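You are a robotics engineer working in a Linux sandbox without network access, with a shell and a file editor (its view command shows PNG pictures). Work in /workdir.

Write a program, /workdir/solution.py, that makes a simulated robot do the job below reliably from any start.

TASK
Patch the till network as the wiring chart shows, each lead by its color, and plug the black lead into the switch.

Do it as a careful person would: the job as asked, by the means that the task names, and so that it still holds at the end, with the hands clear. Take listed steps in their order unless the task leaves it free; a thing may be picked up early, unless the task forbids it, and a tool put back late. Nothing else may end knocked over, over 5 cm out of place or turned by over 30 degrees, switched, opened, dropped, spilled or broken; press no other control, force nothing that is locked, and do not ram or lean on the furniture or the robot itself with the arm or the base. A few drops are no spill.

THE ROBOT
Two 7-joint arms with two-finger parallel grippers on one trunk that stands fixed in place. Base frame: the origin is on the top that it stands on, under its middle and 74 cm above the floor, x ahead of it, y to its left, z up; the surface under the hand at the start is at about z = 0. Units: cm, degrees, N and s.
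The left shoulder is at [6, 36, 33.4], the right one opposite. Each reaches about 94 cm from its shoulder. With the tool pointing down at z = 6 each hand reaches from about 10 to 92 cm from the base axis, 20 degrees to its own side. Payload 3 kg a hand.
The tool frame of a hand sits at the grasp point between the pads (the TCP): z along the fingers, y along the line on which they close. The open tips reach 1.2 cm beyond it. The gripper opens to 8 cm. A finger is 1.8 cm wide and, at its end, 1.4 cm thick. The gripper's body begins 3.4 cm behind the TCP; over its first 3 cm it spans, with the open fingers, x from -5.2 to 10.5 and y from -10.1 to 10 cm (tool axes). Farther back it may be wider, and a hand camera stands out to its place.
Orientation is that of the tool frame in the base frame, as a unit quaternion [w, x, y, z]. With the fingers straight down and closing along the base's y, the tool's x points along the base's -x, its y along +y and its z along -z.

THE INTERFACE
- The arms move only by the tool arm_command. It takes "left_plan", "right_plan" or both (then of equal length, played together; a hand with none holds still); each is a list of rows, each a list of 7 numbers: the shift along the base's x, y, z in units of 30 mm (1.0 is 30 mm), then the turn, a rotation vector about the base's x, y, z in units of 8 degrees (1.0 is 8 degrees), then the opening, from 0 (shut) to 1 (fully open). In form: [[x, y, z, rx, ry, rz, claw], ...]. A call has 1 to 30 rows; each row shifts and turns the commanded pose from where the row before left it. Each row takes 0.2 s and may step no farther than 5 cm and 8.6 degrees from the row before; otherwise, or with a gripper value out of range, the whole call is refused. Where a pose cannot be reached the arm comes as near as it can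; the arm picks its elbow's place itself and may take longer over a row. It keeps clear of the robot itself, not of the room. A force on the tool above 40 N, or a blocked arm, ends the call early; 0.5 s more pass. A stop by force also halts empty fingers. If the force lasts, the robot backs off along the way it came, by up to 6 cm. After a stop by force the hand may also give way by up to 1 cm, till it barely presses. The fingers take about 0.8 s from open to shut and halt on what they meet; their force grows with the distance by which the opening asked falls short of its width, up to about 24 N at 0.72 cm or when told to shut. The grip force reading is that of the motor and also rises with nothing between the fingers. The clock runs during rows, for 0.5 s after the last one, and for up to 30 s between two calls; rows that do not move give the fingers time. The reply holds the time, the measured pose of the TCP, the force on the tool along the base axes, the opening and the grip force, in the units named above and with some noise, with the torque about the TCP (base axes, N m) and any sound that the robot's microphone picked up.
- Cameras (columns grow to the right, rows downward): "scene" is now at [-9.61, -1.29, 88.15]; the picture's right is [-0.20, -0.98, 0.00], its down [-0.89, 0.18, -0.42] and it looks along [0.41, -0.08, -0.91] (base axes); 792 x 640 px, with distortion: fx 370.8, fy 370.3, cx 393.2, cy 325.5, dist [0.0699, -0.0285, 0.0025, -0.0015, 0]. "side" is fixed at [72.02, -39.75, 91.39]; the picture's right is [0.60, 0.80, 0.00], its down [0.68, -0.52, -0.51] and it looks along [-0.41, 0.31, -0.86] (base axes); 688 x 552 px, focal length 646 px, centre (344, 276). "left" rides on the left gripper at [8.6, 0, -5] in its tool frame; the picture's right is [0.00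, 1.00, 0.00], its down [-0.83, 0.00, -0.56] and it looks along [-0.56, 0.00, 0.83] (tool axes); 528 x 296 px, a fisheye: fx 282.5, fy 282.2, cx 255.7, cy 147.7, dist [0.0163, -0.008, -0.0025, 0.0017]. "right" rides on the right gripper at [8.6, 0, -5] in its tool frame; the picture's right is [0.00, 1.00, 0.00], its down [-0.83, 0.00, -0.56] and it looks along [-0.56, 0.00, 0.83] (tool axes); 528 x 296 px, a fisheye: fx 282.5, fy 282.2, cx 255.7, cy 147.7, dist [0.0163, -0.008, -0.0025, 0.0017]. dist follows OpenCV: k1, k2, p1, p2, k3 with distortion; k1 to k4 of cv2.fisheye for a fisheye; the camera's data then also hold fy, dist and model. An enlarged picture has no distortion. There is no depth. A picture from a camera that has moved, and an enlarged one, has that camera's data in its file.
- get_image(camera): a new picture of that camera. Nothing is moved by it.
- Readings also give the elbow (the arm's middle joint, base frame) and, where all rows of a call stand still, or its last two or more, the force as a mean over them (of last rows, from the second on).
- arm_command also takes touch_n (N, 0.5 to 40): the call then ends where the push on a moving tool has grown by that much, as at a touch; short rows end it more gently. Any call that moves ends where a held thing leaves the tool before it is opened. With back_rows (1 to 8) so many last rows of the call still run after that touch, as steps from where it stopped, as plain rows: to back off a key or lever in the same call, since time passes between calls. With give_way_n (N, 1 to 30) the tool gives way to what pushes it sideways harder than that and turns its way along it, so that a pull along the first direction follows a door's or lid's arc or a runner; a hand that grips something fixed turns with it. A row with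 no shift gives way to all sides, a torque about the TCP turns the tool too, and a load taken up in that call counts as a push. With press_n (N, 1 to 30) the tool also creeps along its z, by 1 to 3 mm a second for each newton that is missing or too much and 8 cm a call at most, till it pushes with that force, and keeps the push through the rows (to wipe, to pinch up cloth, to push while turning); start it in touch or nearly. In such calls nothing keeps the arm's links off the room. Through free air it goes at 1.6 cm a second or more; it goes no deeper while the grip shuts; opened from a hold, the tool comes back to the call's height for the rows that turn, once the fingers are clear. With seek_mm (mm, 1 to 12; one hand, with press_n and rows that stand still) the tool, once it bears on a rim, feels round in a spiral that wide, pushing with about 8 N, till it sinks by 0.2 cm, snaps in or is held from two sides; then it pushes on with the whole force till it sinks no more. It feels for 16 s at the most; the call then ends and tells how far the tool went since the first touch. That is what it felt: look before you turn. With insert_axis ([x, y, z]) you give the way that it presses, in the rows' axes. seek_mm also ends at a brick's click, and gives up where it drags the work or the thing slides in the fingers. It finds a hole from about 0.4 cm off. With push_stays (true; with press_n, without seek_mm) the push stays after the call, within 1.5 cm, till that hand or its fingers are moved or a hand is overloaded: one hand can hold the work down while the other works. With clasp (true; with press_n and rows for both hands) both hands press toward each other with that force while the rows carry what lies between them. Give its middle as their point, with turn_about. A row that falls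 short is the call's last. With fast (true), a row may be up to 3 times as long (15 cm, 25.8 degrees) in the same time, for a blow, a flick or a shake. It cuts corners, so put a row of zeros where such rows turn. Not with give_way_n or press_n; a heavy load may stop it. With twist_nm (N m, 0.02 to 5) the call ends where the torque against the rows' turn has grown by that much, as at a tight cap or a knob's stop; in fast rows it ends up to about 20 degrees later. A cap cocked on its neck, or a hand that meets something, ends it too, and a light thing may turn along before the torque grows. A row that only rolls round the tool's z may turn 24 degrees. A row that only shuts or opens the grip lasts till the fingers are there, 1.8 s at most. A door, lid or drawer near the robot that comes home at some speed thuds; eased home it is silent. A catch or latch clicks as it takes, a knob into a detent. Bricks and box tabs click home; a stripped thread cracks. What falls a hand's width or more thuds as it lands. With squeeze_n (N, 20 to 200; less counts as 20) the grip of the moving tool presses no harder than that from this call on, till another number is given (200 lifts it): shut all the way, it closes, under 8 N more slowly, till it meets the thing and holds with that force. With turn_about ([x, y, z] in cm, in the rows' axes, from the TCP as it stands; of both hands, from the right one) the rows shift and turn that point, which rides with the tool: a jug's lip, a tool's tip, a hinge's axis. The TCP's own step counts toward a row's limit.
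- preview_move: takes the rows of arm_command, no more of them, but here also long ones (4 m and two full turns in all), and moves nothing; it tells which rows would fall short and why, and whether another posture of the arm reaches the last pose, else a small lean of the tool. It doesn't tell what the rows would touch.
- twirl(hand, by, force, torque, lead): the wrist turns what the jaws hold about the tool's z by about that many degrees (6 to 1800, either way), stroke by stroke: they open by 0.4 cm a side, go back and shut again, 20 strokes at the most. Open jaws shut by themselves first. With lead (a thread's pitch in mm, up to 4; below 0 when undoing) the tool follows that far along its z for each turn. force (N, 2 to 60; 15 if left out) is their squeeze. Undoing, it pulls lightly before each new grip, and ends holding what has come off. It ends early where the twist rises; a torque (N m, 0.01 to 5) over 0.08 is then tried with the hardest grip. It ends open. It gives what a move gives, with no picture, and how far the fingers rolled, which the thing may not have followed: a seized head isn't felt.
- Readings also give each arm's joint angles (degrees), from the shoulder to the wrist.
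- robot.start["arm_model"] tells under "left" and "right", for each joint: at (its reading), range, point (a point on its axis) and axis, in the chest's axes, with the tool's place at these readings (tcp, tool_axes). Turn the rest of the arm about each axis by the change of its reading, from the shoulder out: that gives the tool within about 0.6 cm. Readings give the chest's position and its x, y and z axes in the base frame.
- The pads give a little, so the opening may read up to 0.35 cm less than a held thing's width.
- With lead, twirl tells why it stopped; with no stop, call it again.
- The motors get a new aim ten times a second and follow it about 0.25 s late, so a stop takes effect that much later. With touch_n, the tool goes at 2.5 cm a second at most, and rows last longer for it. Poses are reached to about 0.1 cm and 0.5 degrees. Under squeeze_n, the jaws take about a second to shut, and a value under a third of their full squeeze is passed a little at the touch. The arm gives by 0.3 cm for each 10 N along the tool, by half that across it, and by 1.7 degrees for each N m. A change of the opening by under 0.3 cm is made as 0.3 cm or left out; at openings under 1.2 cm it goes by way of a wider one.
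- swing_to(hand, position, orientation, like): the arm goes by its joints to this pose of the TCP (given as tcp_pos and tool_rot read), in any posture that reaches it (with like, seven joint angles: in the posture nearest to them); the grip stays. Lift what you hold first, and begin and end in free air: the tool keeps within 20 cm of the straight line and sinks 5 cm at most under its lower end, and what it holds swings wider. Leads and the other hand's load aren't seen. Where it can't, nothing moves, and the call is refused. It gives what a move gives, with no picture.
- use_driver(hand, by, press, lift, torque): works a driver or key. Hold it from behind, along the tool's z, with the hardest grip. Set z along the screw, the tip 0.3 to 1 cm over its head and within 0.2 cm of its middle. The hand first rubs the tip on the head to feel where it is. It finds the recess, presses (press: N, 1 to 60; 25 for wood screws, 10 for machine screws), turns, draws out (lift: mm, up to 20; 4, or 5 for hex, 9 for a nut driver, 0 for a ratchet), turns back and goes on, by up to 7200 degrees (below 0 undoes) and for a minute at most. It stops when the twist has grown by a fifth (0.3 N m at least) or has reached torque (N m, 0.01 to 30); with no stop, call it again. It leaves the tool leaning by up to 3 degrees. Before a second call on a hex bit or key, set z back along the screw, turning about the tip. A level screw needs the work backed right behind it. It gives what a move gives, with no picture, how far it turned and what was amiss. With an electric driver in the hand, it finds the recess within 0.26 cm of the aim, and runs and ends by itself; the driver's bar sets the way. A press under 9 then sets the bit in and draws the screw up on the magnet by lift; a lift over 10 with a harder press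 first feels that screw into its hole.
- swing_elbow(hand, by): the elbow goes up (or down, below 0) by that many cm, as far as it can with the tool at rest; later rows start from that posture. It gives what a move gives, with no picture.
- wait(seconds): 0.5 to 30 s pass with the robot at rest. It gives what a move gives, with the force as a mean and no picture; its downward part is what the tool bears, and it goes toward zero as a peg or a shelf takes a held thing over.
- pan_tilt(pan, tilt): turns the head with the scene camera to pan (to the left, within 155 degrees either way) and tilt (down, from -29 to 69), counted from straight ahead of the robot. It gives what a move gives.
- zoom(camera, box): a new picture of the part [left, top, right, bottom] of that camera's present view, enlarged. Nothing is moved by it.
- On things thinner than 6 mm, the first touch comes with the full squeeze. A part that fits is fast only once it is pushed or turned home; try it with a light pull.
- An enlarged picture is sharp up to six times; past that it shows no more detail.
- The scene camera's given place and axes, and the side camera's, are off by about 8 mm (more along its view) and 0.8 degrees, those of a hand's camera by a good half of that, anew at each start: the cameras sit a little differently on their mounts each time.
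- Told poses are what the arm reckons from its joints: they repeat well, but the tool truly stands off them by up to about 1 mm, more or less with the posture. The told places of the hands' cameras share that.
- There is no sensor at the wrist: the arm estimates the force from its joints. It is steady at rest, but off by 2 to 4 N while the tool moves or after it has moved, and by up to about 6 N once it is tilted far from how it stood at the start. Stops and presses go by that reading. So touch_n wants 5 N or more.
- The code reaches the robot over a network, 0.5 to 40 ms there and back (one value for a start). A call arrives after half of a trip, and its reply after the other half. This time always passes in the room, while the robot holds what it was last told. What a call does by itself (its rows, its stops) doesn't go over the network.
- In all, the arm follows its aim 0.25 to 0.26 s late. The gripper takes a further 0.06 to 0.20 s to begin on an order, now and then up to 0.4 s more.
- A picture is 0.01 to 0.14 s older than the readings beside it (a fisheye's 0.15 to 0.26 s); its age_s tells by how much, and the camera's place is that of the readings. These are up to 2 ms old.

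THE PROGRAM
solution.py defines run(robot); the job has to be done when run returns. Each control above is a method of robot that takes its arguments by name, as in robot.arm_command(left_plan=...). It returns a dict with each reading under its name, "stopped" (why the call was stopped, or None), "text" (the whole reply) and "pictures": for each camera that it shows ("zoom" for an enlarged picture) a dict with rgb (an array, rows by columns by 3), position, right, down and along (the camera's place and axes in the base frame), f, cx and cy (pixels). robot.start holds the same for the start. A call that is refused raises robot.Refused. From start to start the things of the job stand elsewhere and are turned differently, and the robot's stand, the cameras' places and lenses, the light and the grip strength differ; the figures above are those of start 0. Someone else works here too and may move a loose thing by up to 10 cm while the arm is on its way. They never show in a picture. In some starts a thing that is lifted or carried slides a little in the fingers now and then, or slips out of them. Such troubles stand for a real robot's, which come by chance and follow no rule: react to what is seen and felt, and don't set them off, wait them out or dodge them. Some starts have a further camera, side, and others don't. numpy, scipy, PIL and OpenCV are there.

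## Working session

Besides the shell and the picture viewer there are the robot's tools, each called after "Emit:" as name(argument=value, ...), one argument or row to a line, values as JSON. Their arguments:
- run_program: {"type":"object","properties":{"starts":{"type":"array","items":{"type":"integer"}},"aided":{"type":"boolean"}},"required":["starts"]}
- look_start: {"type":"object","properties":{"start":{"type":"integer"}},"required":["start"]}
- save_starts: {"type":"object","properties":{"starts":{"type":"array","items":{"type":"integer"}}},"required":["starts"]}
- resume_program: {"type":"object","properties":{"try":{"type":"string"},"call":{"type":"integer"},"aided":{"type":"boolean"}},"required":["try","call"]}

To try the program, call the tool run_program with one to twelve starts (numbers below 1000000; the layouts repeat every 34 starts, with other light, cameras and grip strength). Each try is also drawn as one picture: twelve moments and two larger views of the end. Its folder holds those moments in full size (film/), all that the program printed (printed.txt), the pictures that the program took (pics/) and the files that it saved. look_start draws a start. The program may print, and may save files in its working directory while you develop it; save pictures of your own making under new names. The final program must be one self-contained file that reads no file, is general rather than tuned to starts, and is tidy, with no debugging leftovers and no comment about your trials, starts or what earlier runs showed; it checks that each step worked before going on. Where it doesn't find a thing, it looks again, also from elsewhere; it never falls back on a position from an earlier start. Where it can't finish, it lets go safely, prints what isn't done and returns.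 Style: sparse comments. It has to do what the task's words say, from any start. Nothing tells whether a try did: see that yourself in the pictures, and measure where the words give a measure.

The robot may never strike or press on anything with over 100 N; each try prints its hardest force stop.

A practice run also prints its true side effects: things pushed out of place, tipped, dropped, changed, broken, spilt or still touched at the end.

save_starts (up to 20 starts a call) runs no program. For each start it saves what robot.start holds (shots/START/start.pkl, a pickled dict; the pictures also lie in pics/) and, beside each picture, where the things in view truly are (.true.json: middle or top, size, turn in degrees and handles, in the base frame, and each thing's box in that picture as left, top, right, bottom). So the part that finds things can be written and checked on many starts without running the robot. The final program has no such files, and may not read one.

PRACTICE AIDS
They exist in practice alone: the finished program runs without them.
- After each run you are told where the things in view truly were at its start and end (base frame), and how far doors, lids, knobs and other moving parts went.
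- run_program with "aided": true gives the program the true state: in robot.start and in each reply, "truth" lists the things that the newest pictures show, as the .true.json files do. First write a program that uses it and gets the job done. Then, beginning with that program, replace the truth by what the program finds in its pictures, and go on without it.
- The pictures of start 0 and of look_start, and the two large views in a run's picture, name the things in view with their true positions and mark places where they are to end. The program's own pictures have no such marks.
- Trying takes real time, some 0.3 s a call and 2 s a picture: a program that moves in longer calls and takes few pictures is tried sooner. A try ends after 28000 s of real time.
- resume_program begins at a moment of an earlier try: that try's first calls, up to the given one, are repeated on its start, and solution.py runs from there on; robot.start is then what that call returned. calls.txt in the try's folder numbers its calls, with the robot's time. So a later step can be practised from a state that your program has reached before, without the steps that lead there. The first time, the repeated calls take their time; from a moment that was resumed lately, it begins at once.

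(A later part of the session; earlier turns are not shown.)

View /workdir/tmp/a.png

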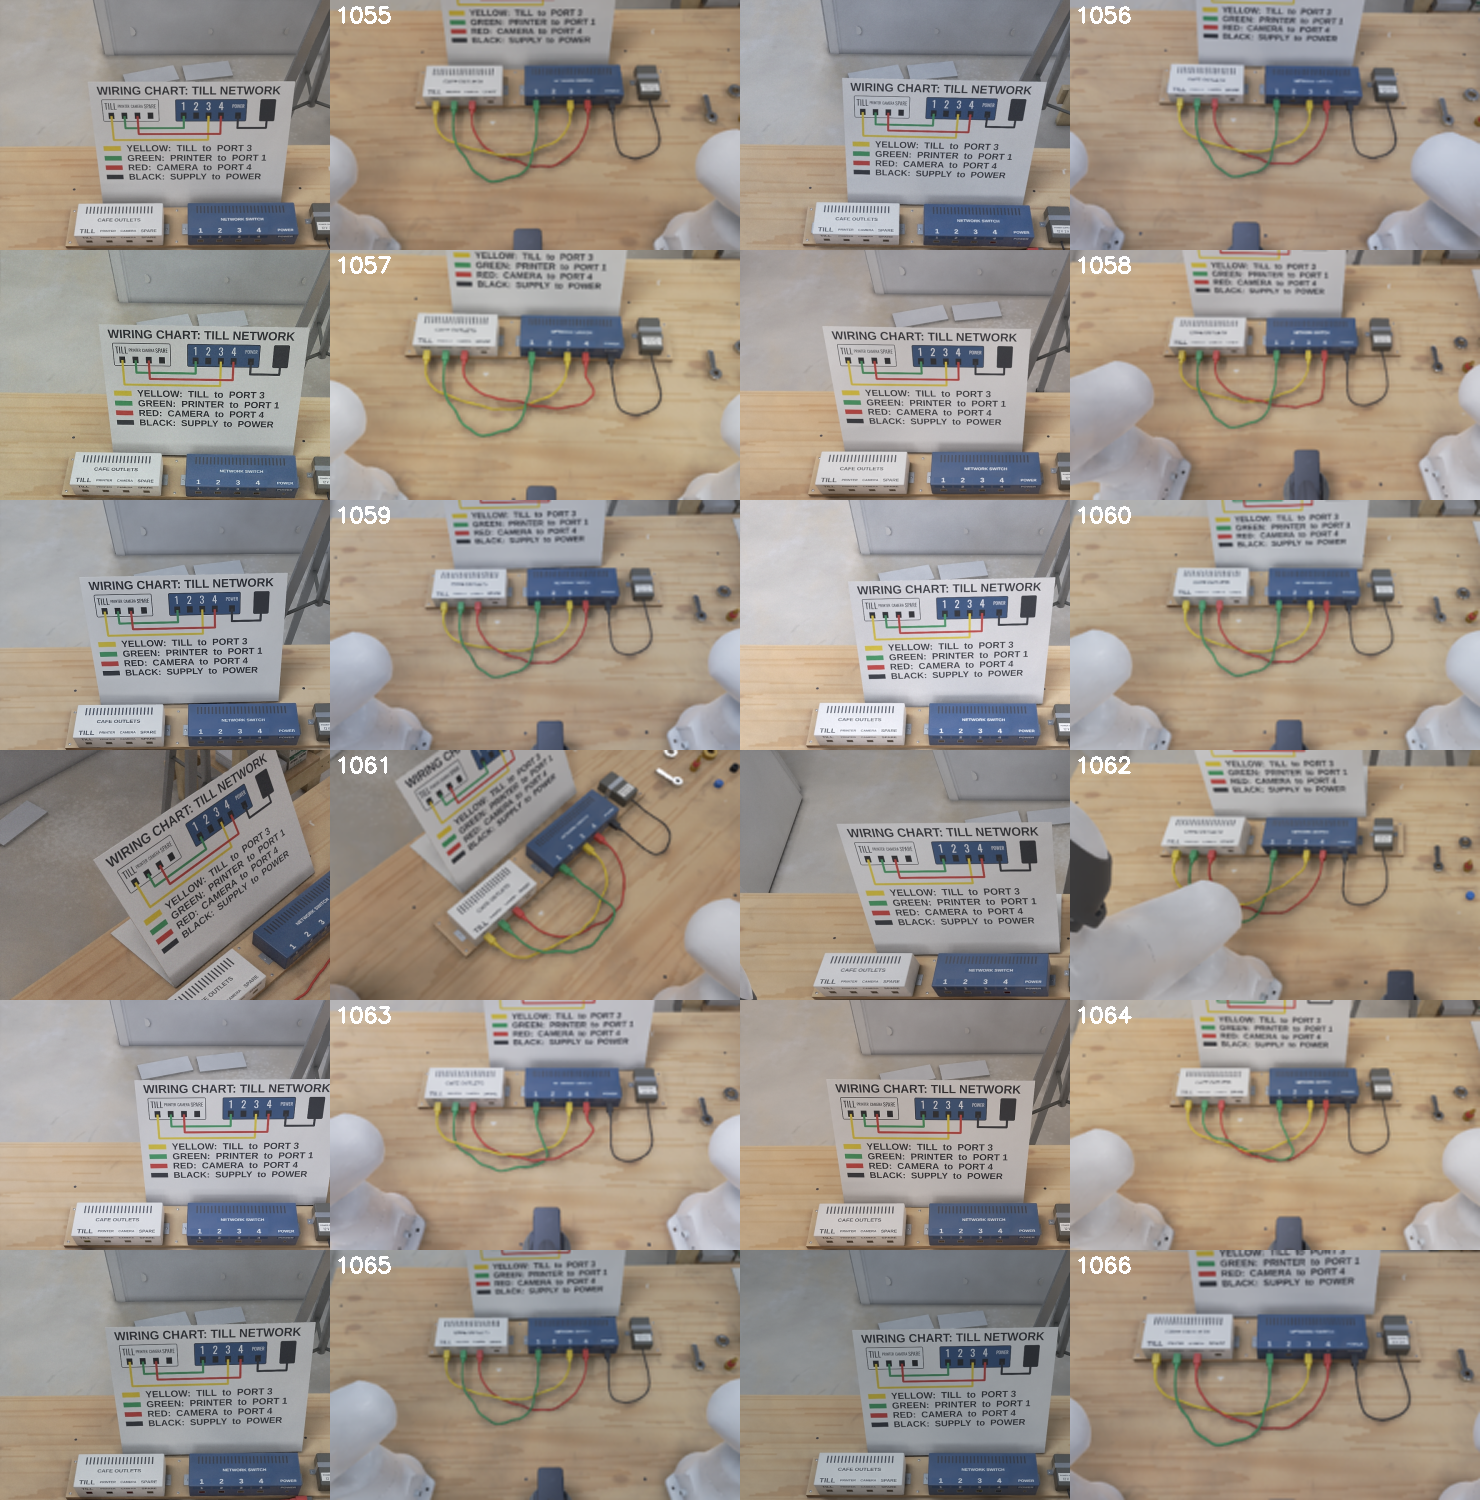

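Emit:
run_program(
  starts=[1067,1068,1069,1070,1071,1072,1073,1074,1075,1076,1077],
  aided=false,
)

```text
start 1067: the program ran to its end; ended at 661 s after 343 calls; force stops 0; side effects: none; picture: runs/045_start1067/film.png
truly, at the start (base frame, cm): yellow patch lead middle [34.8, 18.6, 0.3]; yellow plug middle [36.9, 42.4, 0.7], turned -5.0 degrees; yellow plug middle [32.6, -5.2, 0.7], turned 175.0 degrees; green patch lead middle [21.6, -0.4, 0.3]; green plug middle [23.1, 23.4, 0.7], turned -4.0 degrees; green plug middle [19.9, -24.3, 0.7], turned 176.0 degrees; red patch lead middle [27.4, 0.8, 0.3]; red plug middle [31.2, 24.4, 0.7], turned -9.0 degrees; red plug middle [23.6, -22.8, 0.7], turned 171.0 degrees; black power lead middle [30.6, -28.8, 0.6]; black plug middle [35.3, -24.2, 0.7], turned -76.0 degrees; wiring chart middle [61.4, 5.4, 13.3], turned -87.0 degrees; faucet lever middle [38.6, -40.2, 0.8], turned 0.0 degrees; chrome spout nut middle [43.6, -48.0, 0.6], turned -90.0 degrees; red valve cartridge middle [35.8, -48.0, 2.7], turned -70.0 degrees
truly, at the end (base frame, cm): yellow patch lead middle [29.6, 10.5, 1.7]; yellow plug middle [38.9, 27.1, 3.4], turned -88.0 degrees; yellow plug middle [38.9, -5.7, 3.4], turned -91.0 degrees; green patch lead middle [26.7, 12.3, 1.6]; green plug middle [38.9, 22.7, 3.4], turned -90.0 degrees; green plug middle [38.9, 2.7, 3.4], turned -90.0 degrees; red patch lead middle [28.2, 3.9, 1.6]; red plug middle [38.9, 18.3, 3.4], turned -89.0 degrees; red plug middle [38.9, -9.9, 3.4], turned -90.0 degrees; black power lead middle [31.1, -21.6, 1.3]; black plug middle [38.7, -15.7, 3.4], turned -91.0 degrees; chrome valve cover middle [43.6, -55.5, 1.6], turned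 -90.0 degrees; bonnet nut middle [35.8, -55.5, 0.8], turned -90.0 degrees; swing spout middle [24.5, -77.8, 3.5], turned 0.0 degrees; rubber valve seat middle [28.0, -55.5, 0.8], turned -90.0 degrees; white bearing ring middle [26.0, -62.5, 0.4], turned -90.0 degrees
truly, parts that move: line laser power switch turns from 0 (shut) to 50 (open) degrees: -0 at the start, -0 to -0 on the way, -0 at the end
the red lead cannot be taken that way; looking again
All leads are plugged in as the chart shows.

start 1068: the program ran to its end; ended at 538 s after 291 calls; force stops 0; side effects: none; picture: runs/045_start1068/film.png
truly, at the start (base frame, cm): yellow patch lead middle [29.8, 0.8, 0.3]; yellow plug middle [33.6, 24.4, 0.7], turned -9.0 degrees; yellow plug middle [25.9, -22.8, 0.7], turned 171.0 degrees; green patch lead middle [16.3, -1.3, 0.3]; green plug middle [18.0, 22.5, 0.7], turned -4.0 degrees; green plug middle [14.3, -25.2, 0.7], turned 176.0 degrees; red patch lead middle [37.0, 16.6, 0.3]; red plug middle [37.3, 40.5, 0.7], turned -1.0 degrees; red plug middle [36.7, -7.3, 0.7], turned 179.0 degrees; black power lead middle [30.8, -28.6, 0.6]; black plug middle [36.0, -24.2, 0.7], turned -77.0 degrees; wiring chart middle [61.1, 3.1, 13.3], turned -92.0 degrees; faucet lever middle [38.6, -40.2, 0.8], turned 0.0 degrees; chrome spout nut middle [43.6, -48.0, 0.6], turned -90.0 degrees; red valve cartridge middle [35.8, -48.0, 2.7], turned -70.0 degrees
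truly, at the end (base frame, cm): yellow patch lead middle [29.7, 10.5, 1.7]; yellow plug middle [38.9, 27.1, 3.4], turned -89.0 degrees; yellow plug middle [38.9, -5.7, 3.4], turned -90.0 degrees; green patch lead middle [26.7, 12.3, 1.6]; green plug middle [38.9, 22.7, 3.4], turned -90.0 degrees; green plug middle [38.9, 2.7, 3.4], turned -90.0 degrees; red patch lead middle [28.2, 4.0, 1.6]; red plug middle [38.9, 18.3, 3.4], turned -90.0 degrees; red plug middle [38.9, -9.9, 3.4], turned -90.0 degrees; black power lead middle [31.1, -21.8, 1.4]; black plug middle [38.7, -15.7, 3.4], turned -89.0 degrees; chrome valve cover middle [43.6, -55.5, 1.6], turned -90.0 degrees; bonnet nut middle [35.8, -55.5, 0.8], turned -90.0 degrees; swing spout middle [24.5, -77.8, 3.5], turned 0.0 degrees; rubber valve seat middle [28.0, -55.5, 0.8], turned -90.0 degrees; white bearing ring middle [26.0, -62.5, 0.4], turned -90.0 degrees
truly, parts that move: line laser power switch turns from 0 (shut) to 50 (open) degrees: -0 at the start, -0 to -0 on the way, -0 at the end
All leads are plugged in as the chart shows.

start 1069: the program ran to its end; ended at 915 s after 492 calls; force stops 0; side effects: none; picture: runs/045_start1069/film.png
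truly, at the start (base frame, cm): yellow patch lead middle [36.0, 13.0, 0.3]; yellow plug middle [35.9, 36.9, 0.7], turned 0.0 degrees; yellow plug middle [36.1, -10.9, 0.7], turned -180.0 degrees; green patch lead middle [20.7, 3.1, 0.3]; green plug middle [18.9, 26.9, 0.7], turned 4.0 degrees; green plug middle [22.4, -20.8, 0.7], turned -176.0 degrees; red patch lead middle [31.6, 15.7, 0.3]; red plug middle [32.7, 39.6, 0.7], turned -3.0 degrees; red plug middle [30.4, -8.1, 0.7], turned 177.0 degrees; black power lead middle [30.4, -28.4, 0.6]; black plug middle [34.5, -22.2, 0.7], turned -69.0 degrees; wiring chart middle [61.7, 6.3, 13.3], turned -88.0 degrees; faucet lever middle [38.6, -40.2, 0.8], turned 0.0 degrees; chrome spout nut middle [43.6, -48.0, 0.6], turned -90.0 degrees; red valve cartridge middle [35.8, -48.0, 2.7], turned -70.0 degrees; chrome valve cover middle [43.6, -55.5, 1.6], turned -90.0 degrees
truly, at the end (base frame, cm): yellow patch lead middle [29.6, 10.5, 1.6]; yellow plug middle [38.9, 27.1, 3.4], turned -89.0 degrees; yellow plug middle [38.9, -5.7, 3.4], turned -91.0 degrees; green patch lead middle [27.8, 9.9, 3.4]; green plug middle [38.9, 22.7, 3.4], turned -90.0 degrees; green plug middle [38.9, 2.7, 3.4], turned -90.0 degrees; red patch lead middle [28.1, 3.8, 1.6]; red plug middle [38.9, 18.2, 3.4], turned -88.0 degrees; red plug middle [38.9, -9.9, 3.4], turned -90.0 degrees; black power lead middle [31.1, -22.0, 1.4]; black plug middle [38.7, -15.7, 3.4], turned -90.0 degrees; chrome valve cover middle [43.6, -55.5, 1.6], turned -90.0 degrees; bonnet nut middle [35.8, -55.5, 0.8], turned -90.0 degrees; swing spout middle [24.5, -77.8, 3.5], turned 0.0 degrees; rubber valve seat middle [28.0, -55.5, 0.8], turned -90.0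 degrees; white bearing ring middle [26.0, -62.5, 0.4], turned -90.0 degrees
truly, parts that move: line laser power switch turns from 0 (shut) to 50 (open) degrees: -0 at the start, -0 to -0 on the way, -0 at the end
the yellow lead cannot be taken that way; looking again
the right arm cannot get there; looking again
the right arm cannot get there; looking again
All leads are plugged in as the chart shows.

start 1070: the program ran to its end; ended at 878 s after 456 calls; force stops 0; side effects: none; picture: runs/045_start1070/film.png
truly, at the start (base frame, cm): yellow patch lead middle [31.7, 21.4, 0.3]; yellow plug middle [25.6, 44.4, 0.7], turned 19.0 degrees; yellow plug middle [35.9, -2.1, 0.7], turned -171.0 degrees; green patch lead middle [22.3, 5.9, 0.3]; green plug middle [27.6, 29.1, 0.7], turned -10.0 degrees; green plug middle [15.7, -17.1, 0.7], turned 164.0 degrees; red patch lead middle [32.6, 12.5, 0.5]; red plug middle [36.2, 35.9, 0.7], turned -2.0 degrees; red plug middle [26.7, -10.6, 0.7], turned 168.0 degrees; black power lead middle [29.1, -18.1, 0.6]; black plug middle [31.8, -12.2, 0.7], turned -75.0 degrees; wiring chart middle [61.6, 12.7, 13.3], turned -89.0 degrees; faucet lever middle [38.6, -30.2, 0.8], turned 0.0 degrees; chrome spout nut middle [43.6, -38.0, 0.6], turned -90.0 degrees; red valve cartridge middle [35.8, -38.0, 2.7], turned -70.0 degrees; chrome valve cover middle [43.6, -45.5, 1.6], turned -90.0 degrees
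truly, at the end (base frame, cm): yellow patch lead middle [30.0, 20.7, 1.8]; yellow plug middle [38.9, 37.1, 3.4], turned -89.0 degrees; yellow plug middle [38.9, 4.3, 3.4], turned -90.0 degrees; green patch lead middle [26.8, 22.2, 1.7]; green plug middle [38.9, 32.7, 3.4], turned -90.0 degrees; green plug middle [38.9, 12.7, 3.4], turned -90.0 degrees; red patch lead middle [28.5, 12.5, 2.3]; red plug middle [38.9, 28.3, 3.4], turned -89.0 degrees; red plug middle [38.8, 0.1, 3.4], turned -92.0 degrees; black power lead middle [31.1, -11.8, 1.6]; black plug middle [38.7, -5.7, 3.5], turned -90.0 degrees; swing spout middle [24.5, -67.8, 3.5], turned 0.0 degrees; faucet leaflet middle [60.4, -68.0, 13.3], turned -90.0 degrees; white bearing ring middle [26.0, -52.5, 0.4], turned -90.0 degrees; chrome valve cover middle [43.6, -45.5, 1.6], turned -90.0 degrees; bonnet nut middle [35.8, -45.5, 0.8], turned -90.0 degrees
the yellow lead cannot be taken that way; looking again
All leads are plugged in as the chart shows.

start 1071: the program ran to its end; ended at 594 s after 316 calls; force stops 0; side effects: none; picture: runs/045_start1071/film.png
truly, at the start (base frame, cm): yellow patch lead middle [34.6, -7.7, 0.5]; yellow plug middle [37.9, 15.5, 0.7], turned 3.0 degrees; yellow plug middle [27.5, -30.4, 0.7], turned 165.0 degrees; green patch lead middle [15.0, -13.5, 0.3]; green plug middle [9.9, 9.8, 0.7], turned 12.0 degrees; green plug middle [20.0, -36.9, 0.7], turned -168.0 degrees; red patch lead middle [34.5, -3.6, 0.3]; red plug middle [29.6, 19.7, 0.7], turned 4.0 degrees; red plug middle [38.3, -27.1, 0.7], turned 178.0 degrees; black power lead middle [30.2, -39.8, 0.6]; black plug middle [33.9, -35.4, 0.7], turned -72.0 degrees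; wiring chart middle [60.9, -10.6, 13.3], turned -90.0 degrees; faucet lever middle [38.6, -50.2, 0.8], turned 0.0 degrees; chrome spout nut middle [43.6, -58.0, 0.6], turned -90.0 degrees; red valve cartridge middle [35.8, -58.0, 2.7], turned -70.0 degrees; chrome valve cover middle [43.6, -65.5, 1.6], turned -90.0 degrees
truly, at the end (base frame, cm): yellow patch lead middle [29.5, 0.6, 2.0]; yellow plug middle [38.9, 17.1, 3.4], turned -89.0 degrees; yellow plug middle [38.9, -15.7, 3.4], turned -90.0 degrees; green patch lead middle [26.7, 2.4, 1.7]; green plug middle [38.9, 12.7, 3.4], turned -91.0 degrees; green plug middle [38.9, -7.3, 3.4], turned -90.0 degrees; red patch lead middle [28.2, -6.1, 1.5]; red plug middle [38.9, 8.3, 3.4], turned -89.0 degrees; red plug middle [38.9, -19.9, 3.4], turned -90.0 degrees; black power lead middle [31.0, -31.4, 1.4]; black plug middle [38.7, -25.7, 3.4], turned -90.0 degrees; red valve cartridge middle [35.8, -58.0, 2.7], turned -70.0 degrees; chrome valve cover middle [43.6, -65.5, 1.6], turned -90.0 degrees; bonnet nut middle [35.8, -65.5, 0.8], turned -90.0 degrees; rubber valve seat middle [28.0, -65.5, 0.8], turned -90.0 degrees; blue index button middle [28.0, -58.0, 0.6], turned -90.0 degrees
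All leads are plugged in as the chart shows.

start 1072: the program ran to its end; ended at 973 s after 503 calls; force stops 1, the hardest at 40 N; side effects: none; picture: runs/045_start1072/film.png
truly, at the start (base frame, cm): yellow patch lead middle [38.4, 28.0, 0.3]; yellow plug middle [37.8, 51.9, 0.7], turned 2.0 degrees; yellow plug middle [38.7, 4.1, 0.7], turned -180.0 degrees; green patch lead middle [16.5, 6.9, 0.3]; green plug middle [21.2, 30.3, 0.7], turned -12.0 degrees; green plug middle [11.6, -16.5, 0.7], turned 168.0 degrees; red patch lead middle [33.2, 16.8, 0.3]; red plug middle [34.0, 40.6, 0.7], turned 3.0 degrees; red plug middle [29.8, -6.8, 0.7], turned 170.0 degrees; black power lead middle [31.3, -19.3, 0.6]; black plug middle [36.7, -14.9, 0.7], turned -72.0 degrees; wiring chart middle [61.9, 6.5, 13.3], turned -89.0 degrees; faucet lever middle [38.6, -30.2, 0.8], turned 0.0 degrees; chrome spout nut middle [43.6, -38.0, 0.6], turned -90.0 degrees; red valve cartridge middle [35.8, -38.0, 2.7], turned -70.0 degrees; chrome valve cover middle [43.6, -45.5, 1.6], turned -90.0 degrees
truly, at the end (base frame, cm): yellow patch lead middle [29.5, 20.6, 1.9]; yellow plug middle [38.9, 37.1, 3.4], turned -88.0 degrees; yellow plug middle [38.9, 4.3, 3.4], turned -91.0 degrees; green patch lead middle [27.3, 21.4, 1.9]; green plug middle [38.8, 32.7, 3.4], turned -90.0 degrees; green plug middle [38.9, 12.7, 3.4], turned -89.0 degrees; red patch lead middle [28.1, 14.0, 1.5]; red plug middle [38.9, 28.3, 3.4], turned -89.0 degrees; red plug middle [38.9, 0.1, 3.4], turned -91.0 degrees; black power lead middle [31.2, -11.7, 1.3]; black plug middle [38.7, -5.7, 3.4], turned -90.0 degrees; swing spout middle [24.5, -67.8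, 3.5], turned 0.0 degrees; faucet leaflet middle [60.4, -68.0, 13.3], turned -90.0 degrees; white bearing ring middle [26.0, -52.5, 0.4], turned -90.0 degrees; chrome valve cover middle [43.6, -45.5, 1.6], turned -90.0 degrees; bonnet nut middle [35.8, -45.5, 0.8], turned -90.0 degrees
truly, parts that move: line laser power switch turns from 0 (shut) to 50 (open) degrees: -0 at the start, -0 to -0 on the way, -0 at the end
the left arm did not arrive (out of reach); looking again
it found no way there; nothing moved; looking again
All leads are plugged in as the chart shows.

start 1073: the program ran to its end; ended at 540 s after 297 calls; force stops 0; side effects: none; picture: runs/045_start1073/film.png
truly, at the start (base frame, cm): yellow patch lead middle [31.8, -8.2, 0.3]; yellow plug middle [37.2, 15.1, 0.7], turned -13.0 degrees; yellow plug middle [26.4, -31.5, 0.7], turned 167.0 degrees; green patch lead middle [19.3, -2.9, 0.3]; green plug middle [16.9, 20.9, 0.7], turned 6.0 degrees; green plug middle [21.6, -26.7, 0.7], turned -174.0 degrees; red patch lead middle [25.5, -1.6, 0.3]; red plug middle [21.6, 22.0, 0.7], turned 9.0 degrees; red plug middle [29.5, -25.1, 0.7], turned -168.0 degrees; black power lead middle [29.7, -38.7, 0.6]; black plug middle [32.7, -32.9, 0.7], turned -72.0 degrees; wiring chart middle [61.3, -7.3, 13.3], turned -92.0 degrees; faucet lever middle [38.6, -50.2, 0.8], turned 0.0 degrees; red valve cartridge middle [35.8, -58.0, 2.7], turned -70.0 degrees; blue index button middle [28.0, -58.0, 0.6], turned -90.0 degrees; chrome spout nut middle [43.6, -58.0, 0.6], turned -90.0 degrees
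truly, at the end (base frame, cm): yellow patch lead middle [29.4, 0.6, 2.1]; yellow plug middle [38.9, 17.1, 3.4], turned -88.0 degrees; yellow plug middle [38.9, -15.7, 3.4], turned -92.0 degrees; green patch lead middle [26.7, 2.3, 1.8]; green plug middle [38.8, 12.7, 3.4], turned -90.0 degrees; green plug middle [38.9, -7.3, 3.4], turned -90.0 degrees; red patch lead middle [28.2, -6.0, 1.6]; red plug middle [38.9, 8.3, 3.4], turned -89.0 degrees; red plug middle [38.9, -19.9, 3.4], turned -90.0 degrees; black power lead middle [31.1, -31.9, 1.6]; black plug middle [38.7, -25.7, 3.5], turned -90.0 degrees; red valve cartridge middle [35.8, -58.0, 2.7], turned -70.0 degrees; chrome valve cover middle [43.6, -65.5, 1.6], turned -90.0 degrees; bonnet nut middle [35.8, -65.5, 0.8], turned -90.0 degrees; rubber valve seat middle [28.0, -65.5, 0.8], turned -90.0 degrees; blue index button middle [28.0, -58.0, 0.6], turned -90.0 degrees
truly, parts that move: line laser power switch turns from 0 (shut) to 50 (open) degrees: -0 at the start, -0 to -0 on the way, -0 at the end
All leads are plugged in as the chart shows.

start 1074: the program ran to its end; ended at 938 s after 524 calls; force stops 0; side effects: none; picture: runs/045_start1074/film.png
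truly, at the start (base frame, cm): yellow patch lead middle [23.2, -2.0, 0.3]; yellow plug middle [28.9, 21.0, 0.7], turned -6.0 degrees; yellow plug middle [16.4, -24.8, 0.7], turned 166.0 degrees; green patch lead middle [22.5, 8.4, 0.5]; green plug middle [21.6, 32.1, 0.7], turned -8.0 degrees; green plug middle [28.0, -14.7, 0.7], turned -163.0 degrees; red patch lead middle [33.4, 16.3, 0.3]; red plug middle [35.5, 40.1, 0.7], turned -5.0 degrees; red plug middle [31.2, -7.5, 0.7], turned 175.0 degrees; black power lead middle [30.6, -29.4, 0.6]; black plug middle [34.3, -23.6, 0.7], turned -62.0 degrees; wiring chart middle [61.3, 3.9, 13.3], turned -93.0 degrees; faucet lever middle [38.6, -40.2, 0.8], turned 0.0 degrees; chrome spout nut middle [43.6, -48.0, 0.6], turned -90.0 degrees
truly, at the end (base frame, cm): yellow patch lead middle [29.5, 10.0, 2.6]; yellow plug middle [38.9, 27.0, 3.4], turned -88.0 degrees; yellow plug middle [38.9, -5.7, 3.4], turned -92.0 degrees; green patch lead middle [30.4, 11.0, 3.4]; green plug middle [38.9, 22.7, 3.4], turned 90.0 degrees; green plug middle [38.9, 2.6, 3.4], turned -88.0 degrees; red patch lead middle [28.2, 3.8, 1.5]; red plug middle [38.9, 18.3, 3.4], turned -88.0 degrees; red plug middle [38.9, -9.9, 3.4], turned -90.0 degrees; black power lead middle [31.0, -21.5, 1.4]; black plug middle [38.7, -15.7, 3.4], turned -90.0 degrees; chrome valve cover middle [43.6, -55.5, 1.6], turned -90.0 degrees; bonnet nut middle [35.8, -55.5, 0.8], turned -90.0 degrees; swing spout middle [24.5, -77.8, 3.5], turned 0.0 degrees; rubber valve seat middle [28.0, -55.5, 0.8], turned -90.0 degrees; white bearing ring middle [26.0, -62.5, 0.4], turned -90.0 degrees
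truly, parts that move: line laser power switch turns from 0 (shut) to 50 (open) degrees: -0 at the start, -0 to -0 on the way, -0 at the end
the left arm did not arrive (stopped in row 8 (left hand): the held thing left the tool; the commanded pose is now the measured one); looking again
the green plug lies on its side; looking again
the green lead cannot be taken that way; looking again
the right arm did not arrive (stopped in row 5 (right hand): the held thing left the tool; the commanded pose is now the measured one); looking again
All leads are plugged in as the chart shows.

start 1075: the program ran to its end; ended at 609 s after 335 calls; force stops 0; side effects: none; picture: runs/045_start1075/film.png
truly, at the start (base frame, cm): yellow patch lead middle [26.8, -0.4, 0.5]; yellow plug middle [31.8, 22.7, 0.7], turned -6.0 degrees; yellow plug middle [21.4, -23.6, 0.7], turned 174.0 degrees; green patch lead middle [13.7, 0.5, 0.3]; green plug middle [18.1, 24.0, 0.7], turned -11.0 degrees; green plug middle [9.3, -23.0, 0.7], turned 169.0 degrees; red patch lead middle [28.1, 4.3, 0.3]; red plug middle [25.5, 28.1, 0.7], turned 1.0 degrees; red plug middle [30.6, -19.5, 0.7], turned -179.0 degrees; black power lead middle [24.8, -35.5, 0.6]; black plug middle [26.6, -30.8, 0.7], turned -69.0 degrees; wiring chart middle [57.1, -2.6, 13.3], turned -89.0 degrees; chrome spout nut middle [38.6, -53.0, 0.6], turned -90.0 degrees; faucet lever middle [33.6, -45.2, 0.8], turned 0.0 degrees; chrome valve cover middle [38.6, -60.5, 1.6], turned -90.0 degrees; red valve cartridge middle [30.8, -53.0, 2.7], turned -70.0 degrees
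truly, at the end (base frame, cm): yellow patch lead middle [24.6, 5.6, 1.7]; yellow plug middle [33.9, 22.1, 3.4], turned -89.0 degrees; yellow plug middle [33.9, -10.7, 3.4], turned -92.0 degrees; green patch lead middle [21.7, 7.3, 1.6]; green plug middle [33.8, 17.7, 3.4], turned -90.0 degrees; green plug middle [33.9, -2.3, 3.4], turned -90.0 degrees; red patch lead middle [23.2, -1.0, 1.7]; red plug middle [33.9, 13.3, 3.4], turned -90.0 degrees; red plug middle [33.9, -14.9, 3.4], turned -91.0 degrees; black power lead middle [26.1, -26.6, 1.5]; black plug middle [33.7, -20.7, 3.4], turned -90.0 degrees; chrome valve cover middle [38.6, -60.5, 1.6], turned -90.0 degrees; bonnet nut middle [30.8, -60.5, 0.8], turned -90.0 degrees; red valve cartridge middle [30.8, -53.0, 2.7], turned -70.0 degrees; chrome spout nut middle [38.6, -53.0, 0.6], turned -90.0 degrees; rubber valve seat middle [23.0, -60.5, 0.8], turned -90.0 degrees
truly, parts that move: line laser power switch turns from 0 (shut) to 50 (open) degrees: -0 at the start, -0 to -0 on the way, -0 at the end
All leads are plugged in as the chart shows.

start 1076: the program ran to its end; ended at 557 s after 311 calls; force stops 0; side effects: none; picture: runs/045_start1076/film.png
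truly, at the start (base frame, cm): yellow patch lead middle [35.6, 17.5, 0.3]; yellow plug middle [36.3, 41.4, 0.7], turned -3.0 degrees; yellow plug middle [32.2, -6.1, 0.7], turned 166.0 degrees; green patch lead middle [16.0, 1.5, 0.3]; green plug middle [17.7, 25.4, 0.7], turned -4.0 degrees; green plug middle [14.2, -22.3, 0.7], turned 176.0 degrees; red patch lead middle [34.2, 11.9, 0.5]; red plug middle [29.6, 35.3, 0.7], turned 10.0 degrees; red plug middle [37.7, -11.8, 0.7], turned -175.0 degrees; black power lead middle [28.7, -28.0, 0.6]; black plug middle [30.4, -21.1, 0.7], turned -68.0 degrees; wiring chart middle [60.6, -1.7, 13.3], turned -91.0 degrees; faucet lever middle [38.6, -40.2, 0.8], turned 0.0 degrees; chrome spout nut middle [43.6, -48.0, 0.6], turned -90.0 degrees; red valve cartridge middle [35.8, -48.0, 2.7], turned -70.0 degrees
truly, at the end (base frame, cm): yellow patch lead middle [29.5, 10.6, 2.1]; yellow plug middle [38.9, 27.1, 3.4], turned -89.0 degrees; yellow plug middle [38.9, -5.7, 3.4], turned -91.0 degrees; green patch lead middle [26.7, 12.2, 1.8]; green plug middle [38.9, 22.7, 3.4], turned -90.0 degrees; green plug middle [38.9, 2.7, 3.4], turned -90.0 degrees; red patch lead middle [28.2, 3.9, 1.6]; red plug middle [38.9, 18.3, 3.4], turned -88.0 degrees; red plug middle [38.9, -9.9, 3.4], turned -90.0 degrees; black power lead middle [31.1, -21.8, 1.4]; black plug middle [38.7, -15.7, 3.4], turned -90.0 degrees; chrome valve cover middle [43.6, -55.5, 1.6], turned -90.0 degrees; bonnet nut middle [35.8, -55.5, 0.8], turned -90.0 degrees; swing spout middle [24.5, -77.8, 3.5], turned 0.0 degrees; rubber valve seat middle [28.0, -55.5, 0.8], turned -90.0 degrees; white bearing ring middle [26.0, -62.5, 0.4], turned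 -90.0 degrees
All leads are plugged in as the chart shows.

start 1077: the program ran to its end; ended at 617 s after 337 calls; force stops 0; side effects: none; picture: runs/045_start1077/film.png
truly, at the start (base frame, cm): yellow patch lead middle [21.9, 3.4, 0.3]; yellow plug middle [16.5, 26.7, 0.7], turned 10.0 degrees; yellow plug middle [28.3, -19.7, 0.7], turned -167.0 degrees; green patch lead middle [23.8, 4.3, 0.5]; green plug middle [24.1, 27.8, 0.7], turned 9.0 degrees; green plug middle [20.7, -19.3, 0.7], turned 174.0 degrees; red patch lead middle [35.8, 17.4, 0.3]; red plug middle [36.3, 41.3, 0.7], turned -1.0 degrees; red plug middle [35.2, -6.5, 0.7], turned 179.0 degrees; black power lead middle [30.1, -28.7, 0.6]; black plug middle [33.8, -23.3, 0.7], turned -75.0 degrees; wiring chart middle [60.6, 6.7, 13.3], turned -89.0 degrees; faucet lever middle [38.6, -40.2, 0.8], turned 0.0 degrees; chrome spout nut middle [43.6, -48.0, 0.6], turned -90.0 degrees; red valve cartridge middle [35.8, -48.0, 2.7], turned -70.0 degrees; chrome valve cover middle [43.6, -55.5, 1.6], turned -90.0 degrees
truly, at the end (base frame, cm): yellow patch lead middle [29.5, 10.4, 2.0]; yellow plug middle [38.9, 27.1, 3.4], turned -89.0 degrees; yellow plug middle [38.9, -5.7, 3.4], turned -92.0 degrees; green patch lead middle [28.7, 9.4, 2.1]; green plug middle [38.9, 22.7, 3.4], turned -90.0 degrees; green plug middle [38.9, 2.7, 3.4], turned -90.0 degrees; red patch lead middle [28.2, 4.4, 1.5]; red plug middle [38.9, 18.3, 3.4], turned -90.0 degrees; red plug middle [38.9, -9.9, 3.4], turned -91.0 degrees; black power lead middle [31.1, -21.9, 1.4]; black plug middle [38.7, -15.7, 3.4], turned -90.0 degrees; chrome valve cover middle [43.6, -55.5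, 1.6], turned -90.0 degrees; bonnet nut middle [35.8, -55.5, 0.8], turned -90.0 degrees; swing spout middle [24.5, -77.8, 3.5], turned 0.0 degrees; rubber valve seat middle [28.0, -55.5, 0.8], turned -90.0 degrees; white bearing ring middle [26.0, -62.5, 0.4], turned -90.0 degrees
truly, parts that move: line laser power switch turns from 0 (shut) to 50 (open) degrees: -0 at the start, -0 to -0 on the way, -0 at the end
the left arm did not arrive (stopped in row 6 (left hand): the held thing left the tool; the commanded pose is now the measured one); looking again
All leads are plugged in as the chart shows.
```

```bash
cd /workdir && md5sum solution.py tmp/final_v2.py runs/045_start1077/solution.py && ls runs | tail -3 && python3 - <<'E'
import glob,os,cv2,numpy as np
tiles=[]
for s in range(1067,1078):
    d=f'runs/045_start{s}'
    last=cv2.imread(sorted(glob.glob(d+'/film/*.png'))[-1])
    h,w=last.shape[:2]
    b=last.astype(int); m=((b[...,0]-b[...,2])>35)&(b[...,0]<170); m[:int(h*.38)]=0; m[int(h*.62):]=0
    n,l,st,c=cv2.connectedComponentsWithStats(m.astype(np.uint8))
    cx,cy=c[1+st[1:,4].argmax()].astype(int)
    crop=last[max(cy-95,0):cy+85,max(cx-135,0):cx+95]
    t=cv2.resize(crop,(460,360),interpolation=cv2.INTER_CUBIC)
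    cv2.putText(t,str(s),(5,22),0,0.7,(0,0,0),2)
    tiles.append(t)
tiles.append(tiles[0]*0)
cv2.imwrite('tmp/a.png',np.vstack([np.hstack(tiles[i:i+3]) for i in range(0,12,3)]))
E
```

```text
a4bfe9c3719db1efa8a3ff2696ea42c8  solution.py
a4bfe9c3719db1efa8a3ff2696ea42c8  tmp/final_v2.py
a4bfe9c3719db1efa8a3ff2696ea42c8  runs/045_start1077/solution.py
045_start1075
045_start1076
045_start1077
```

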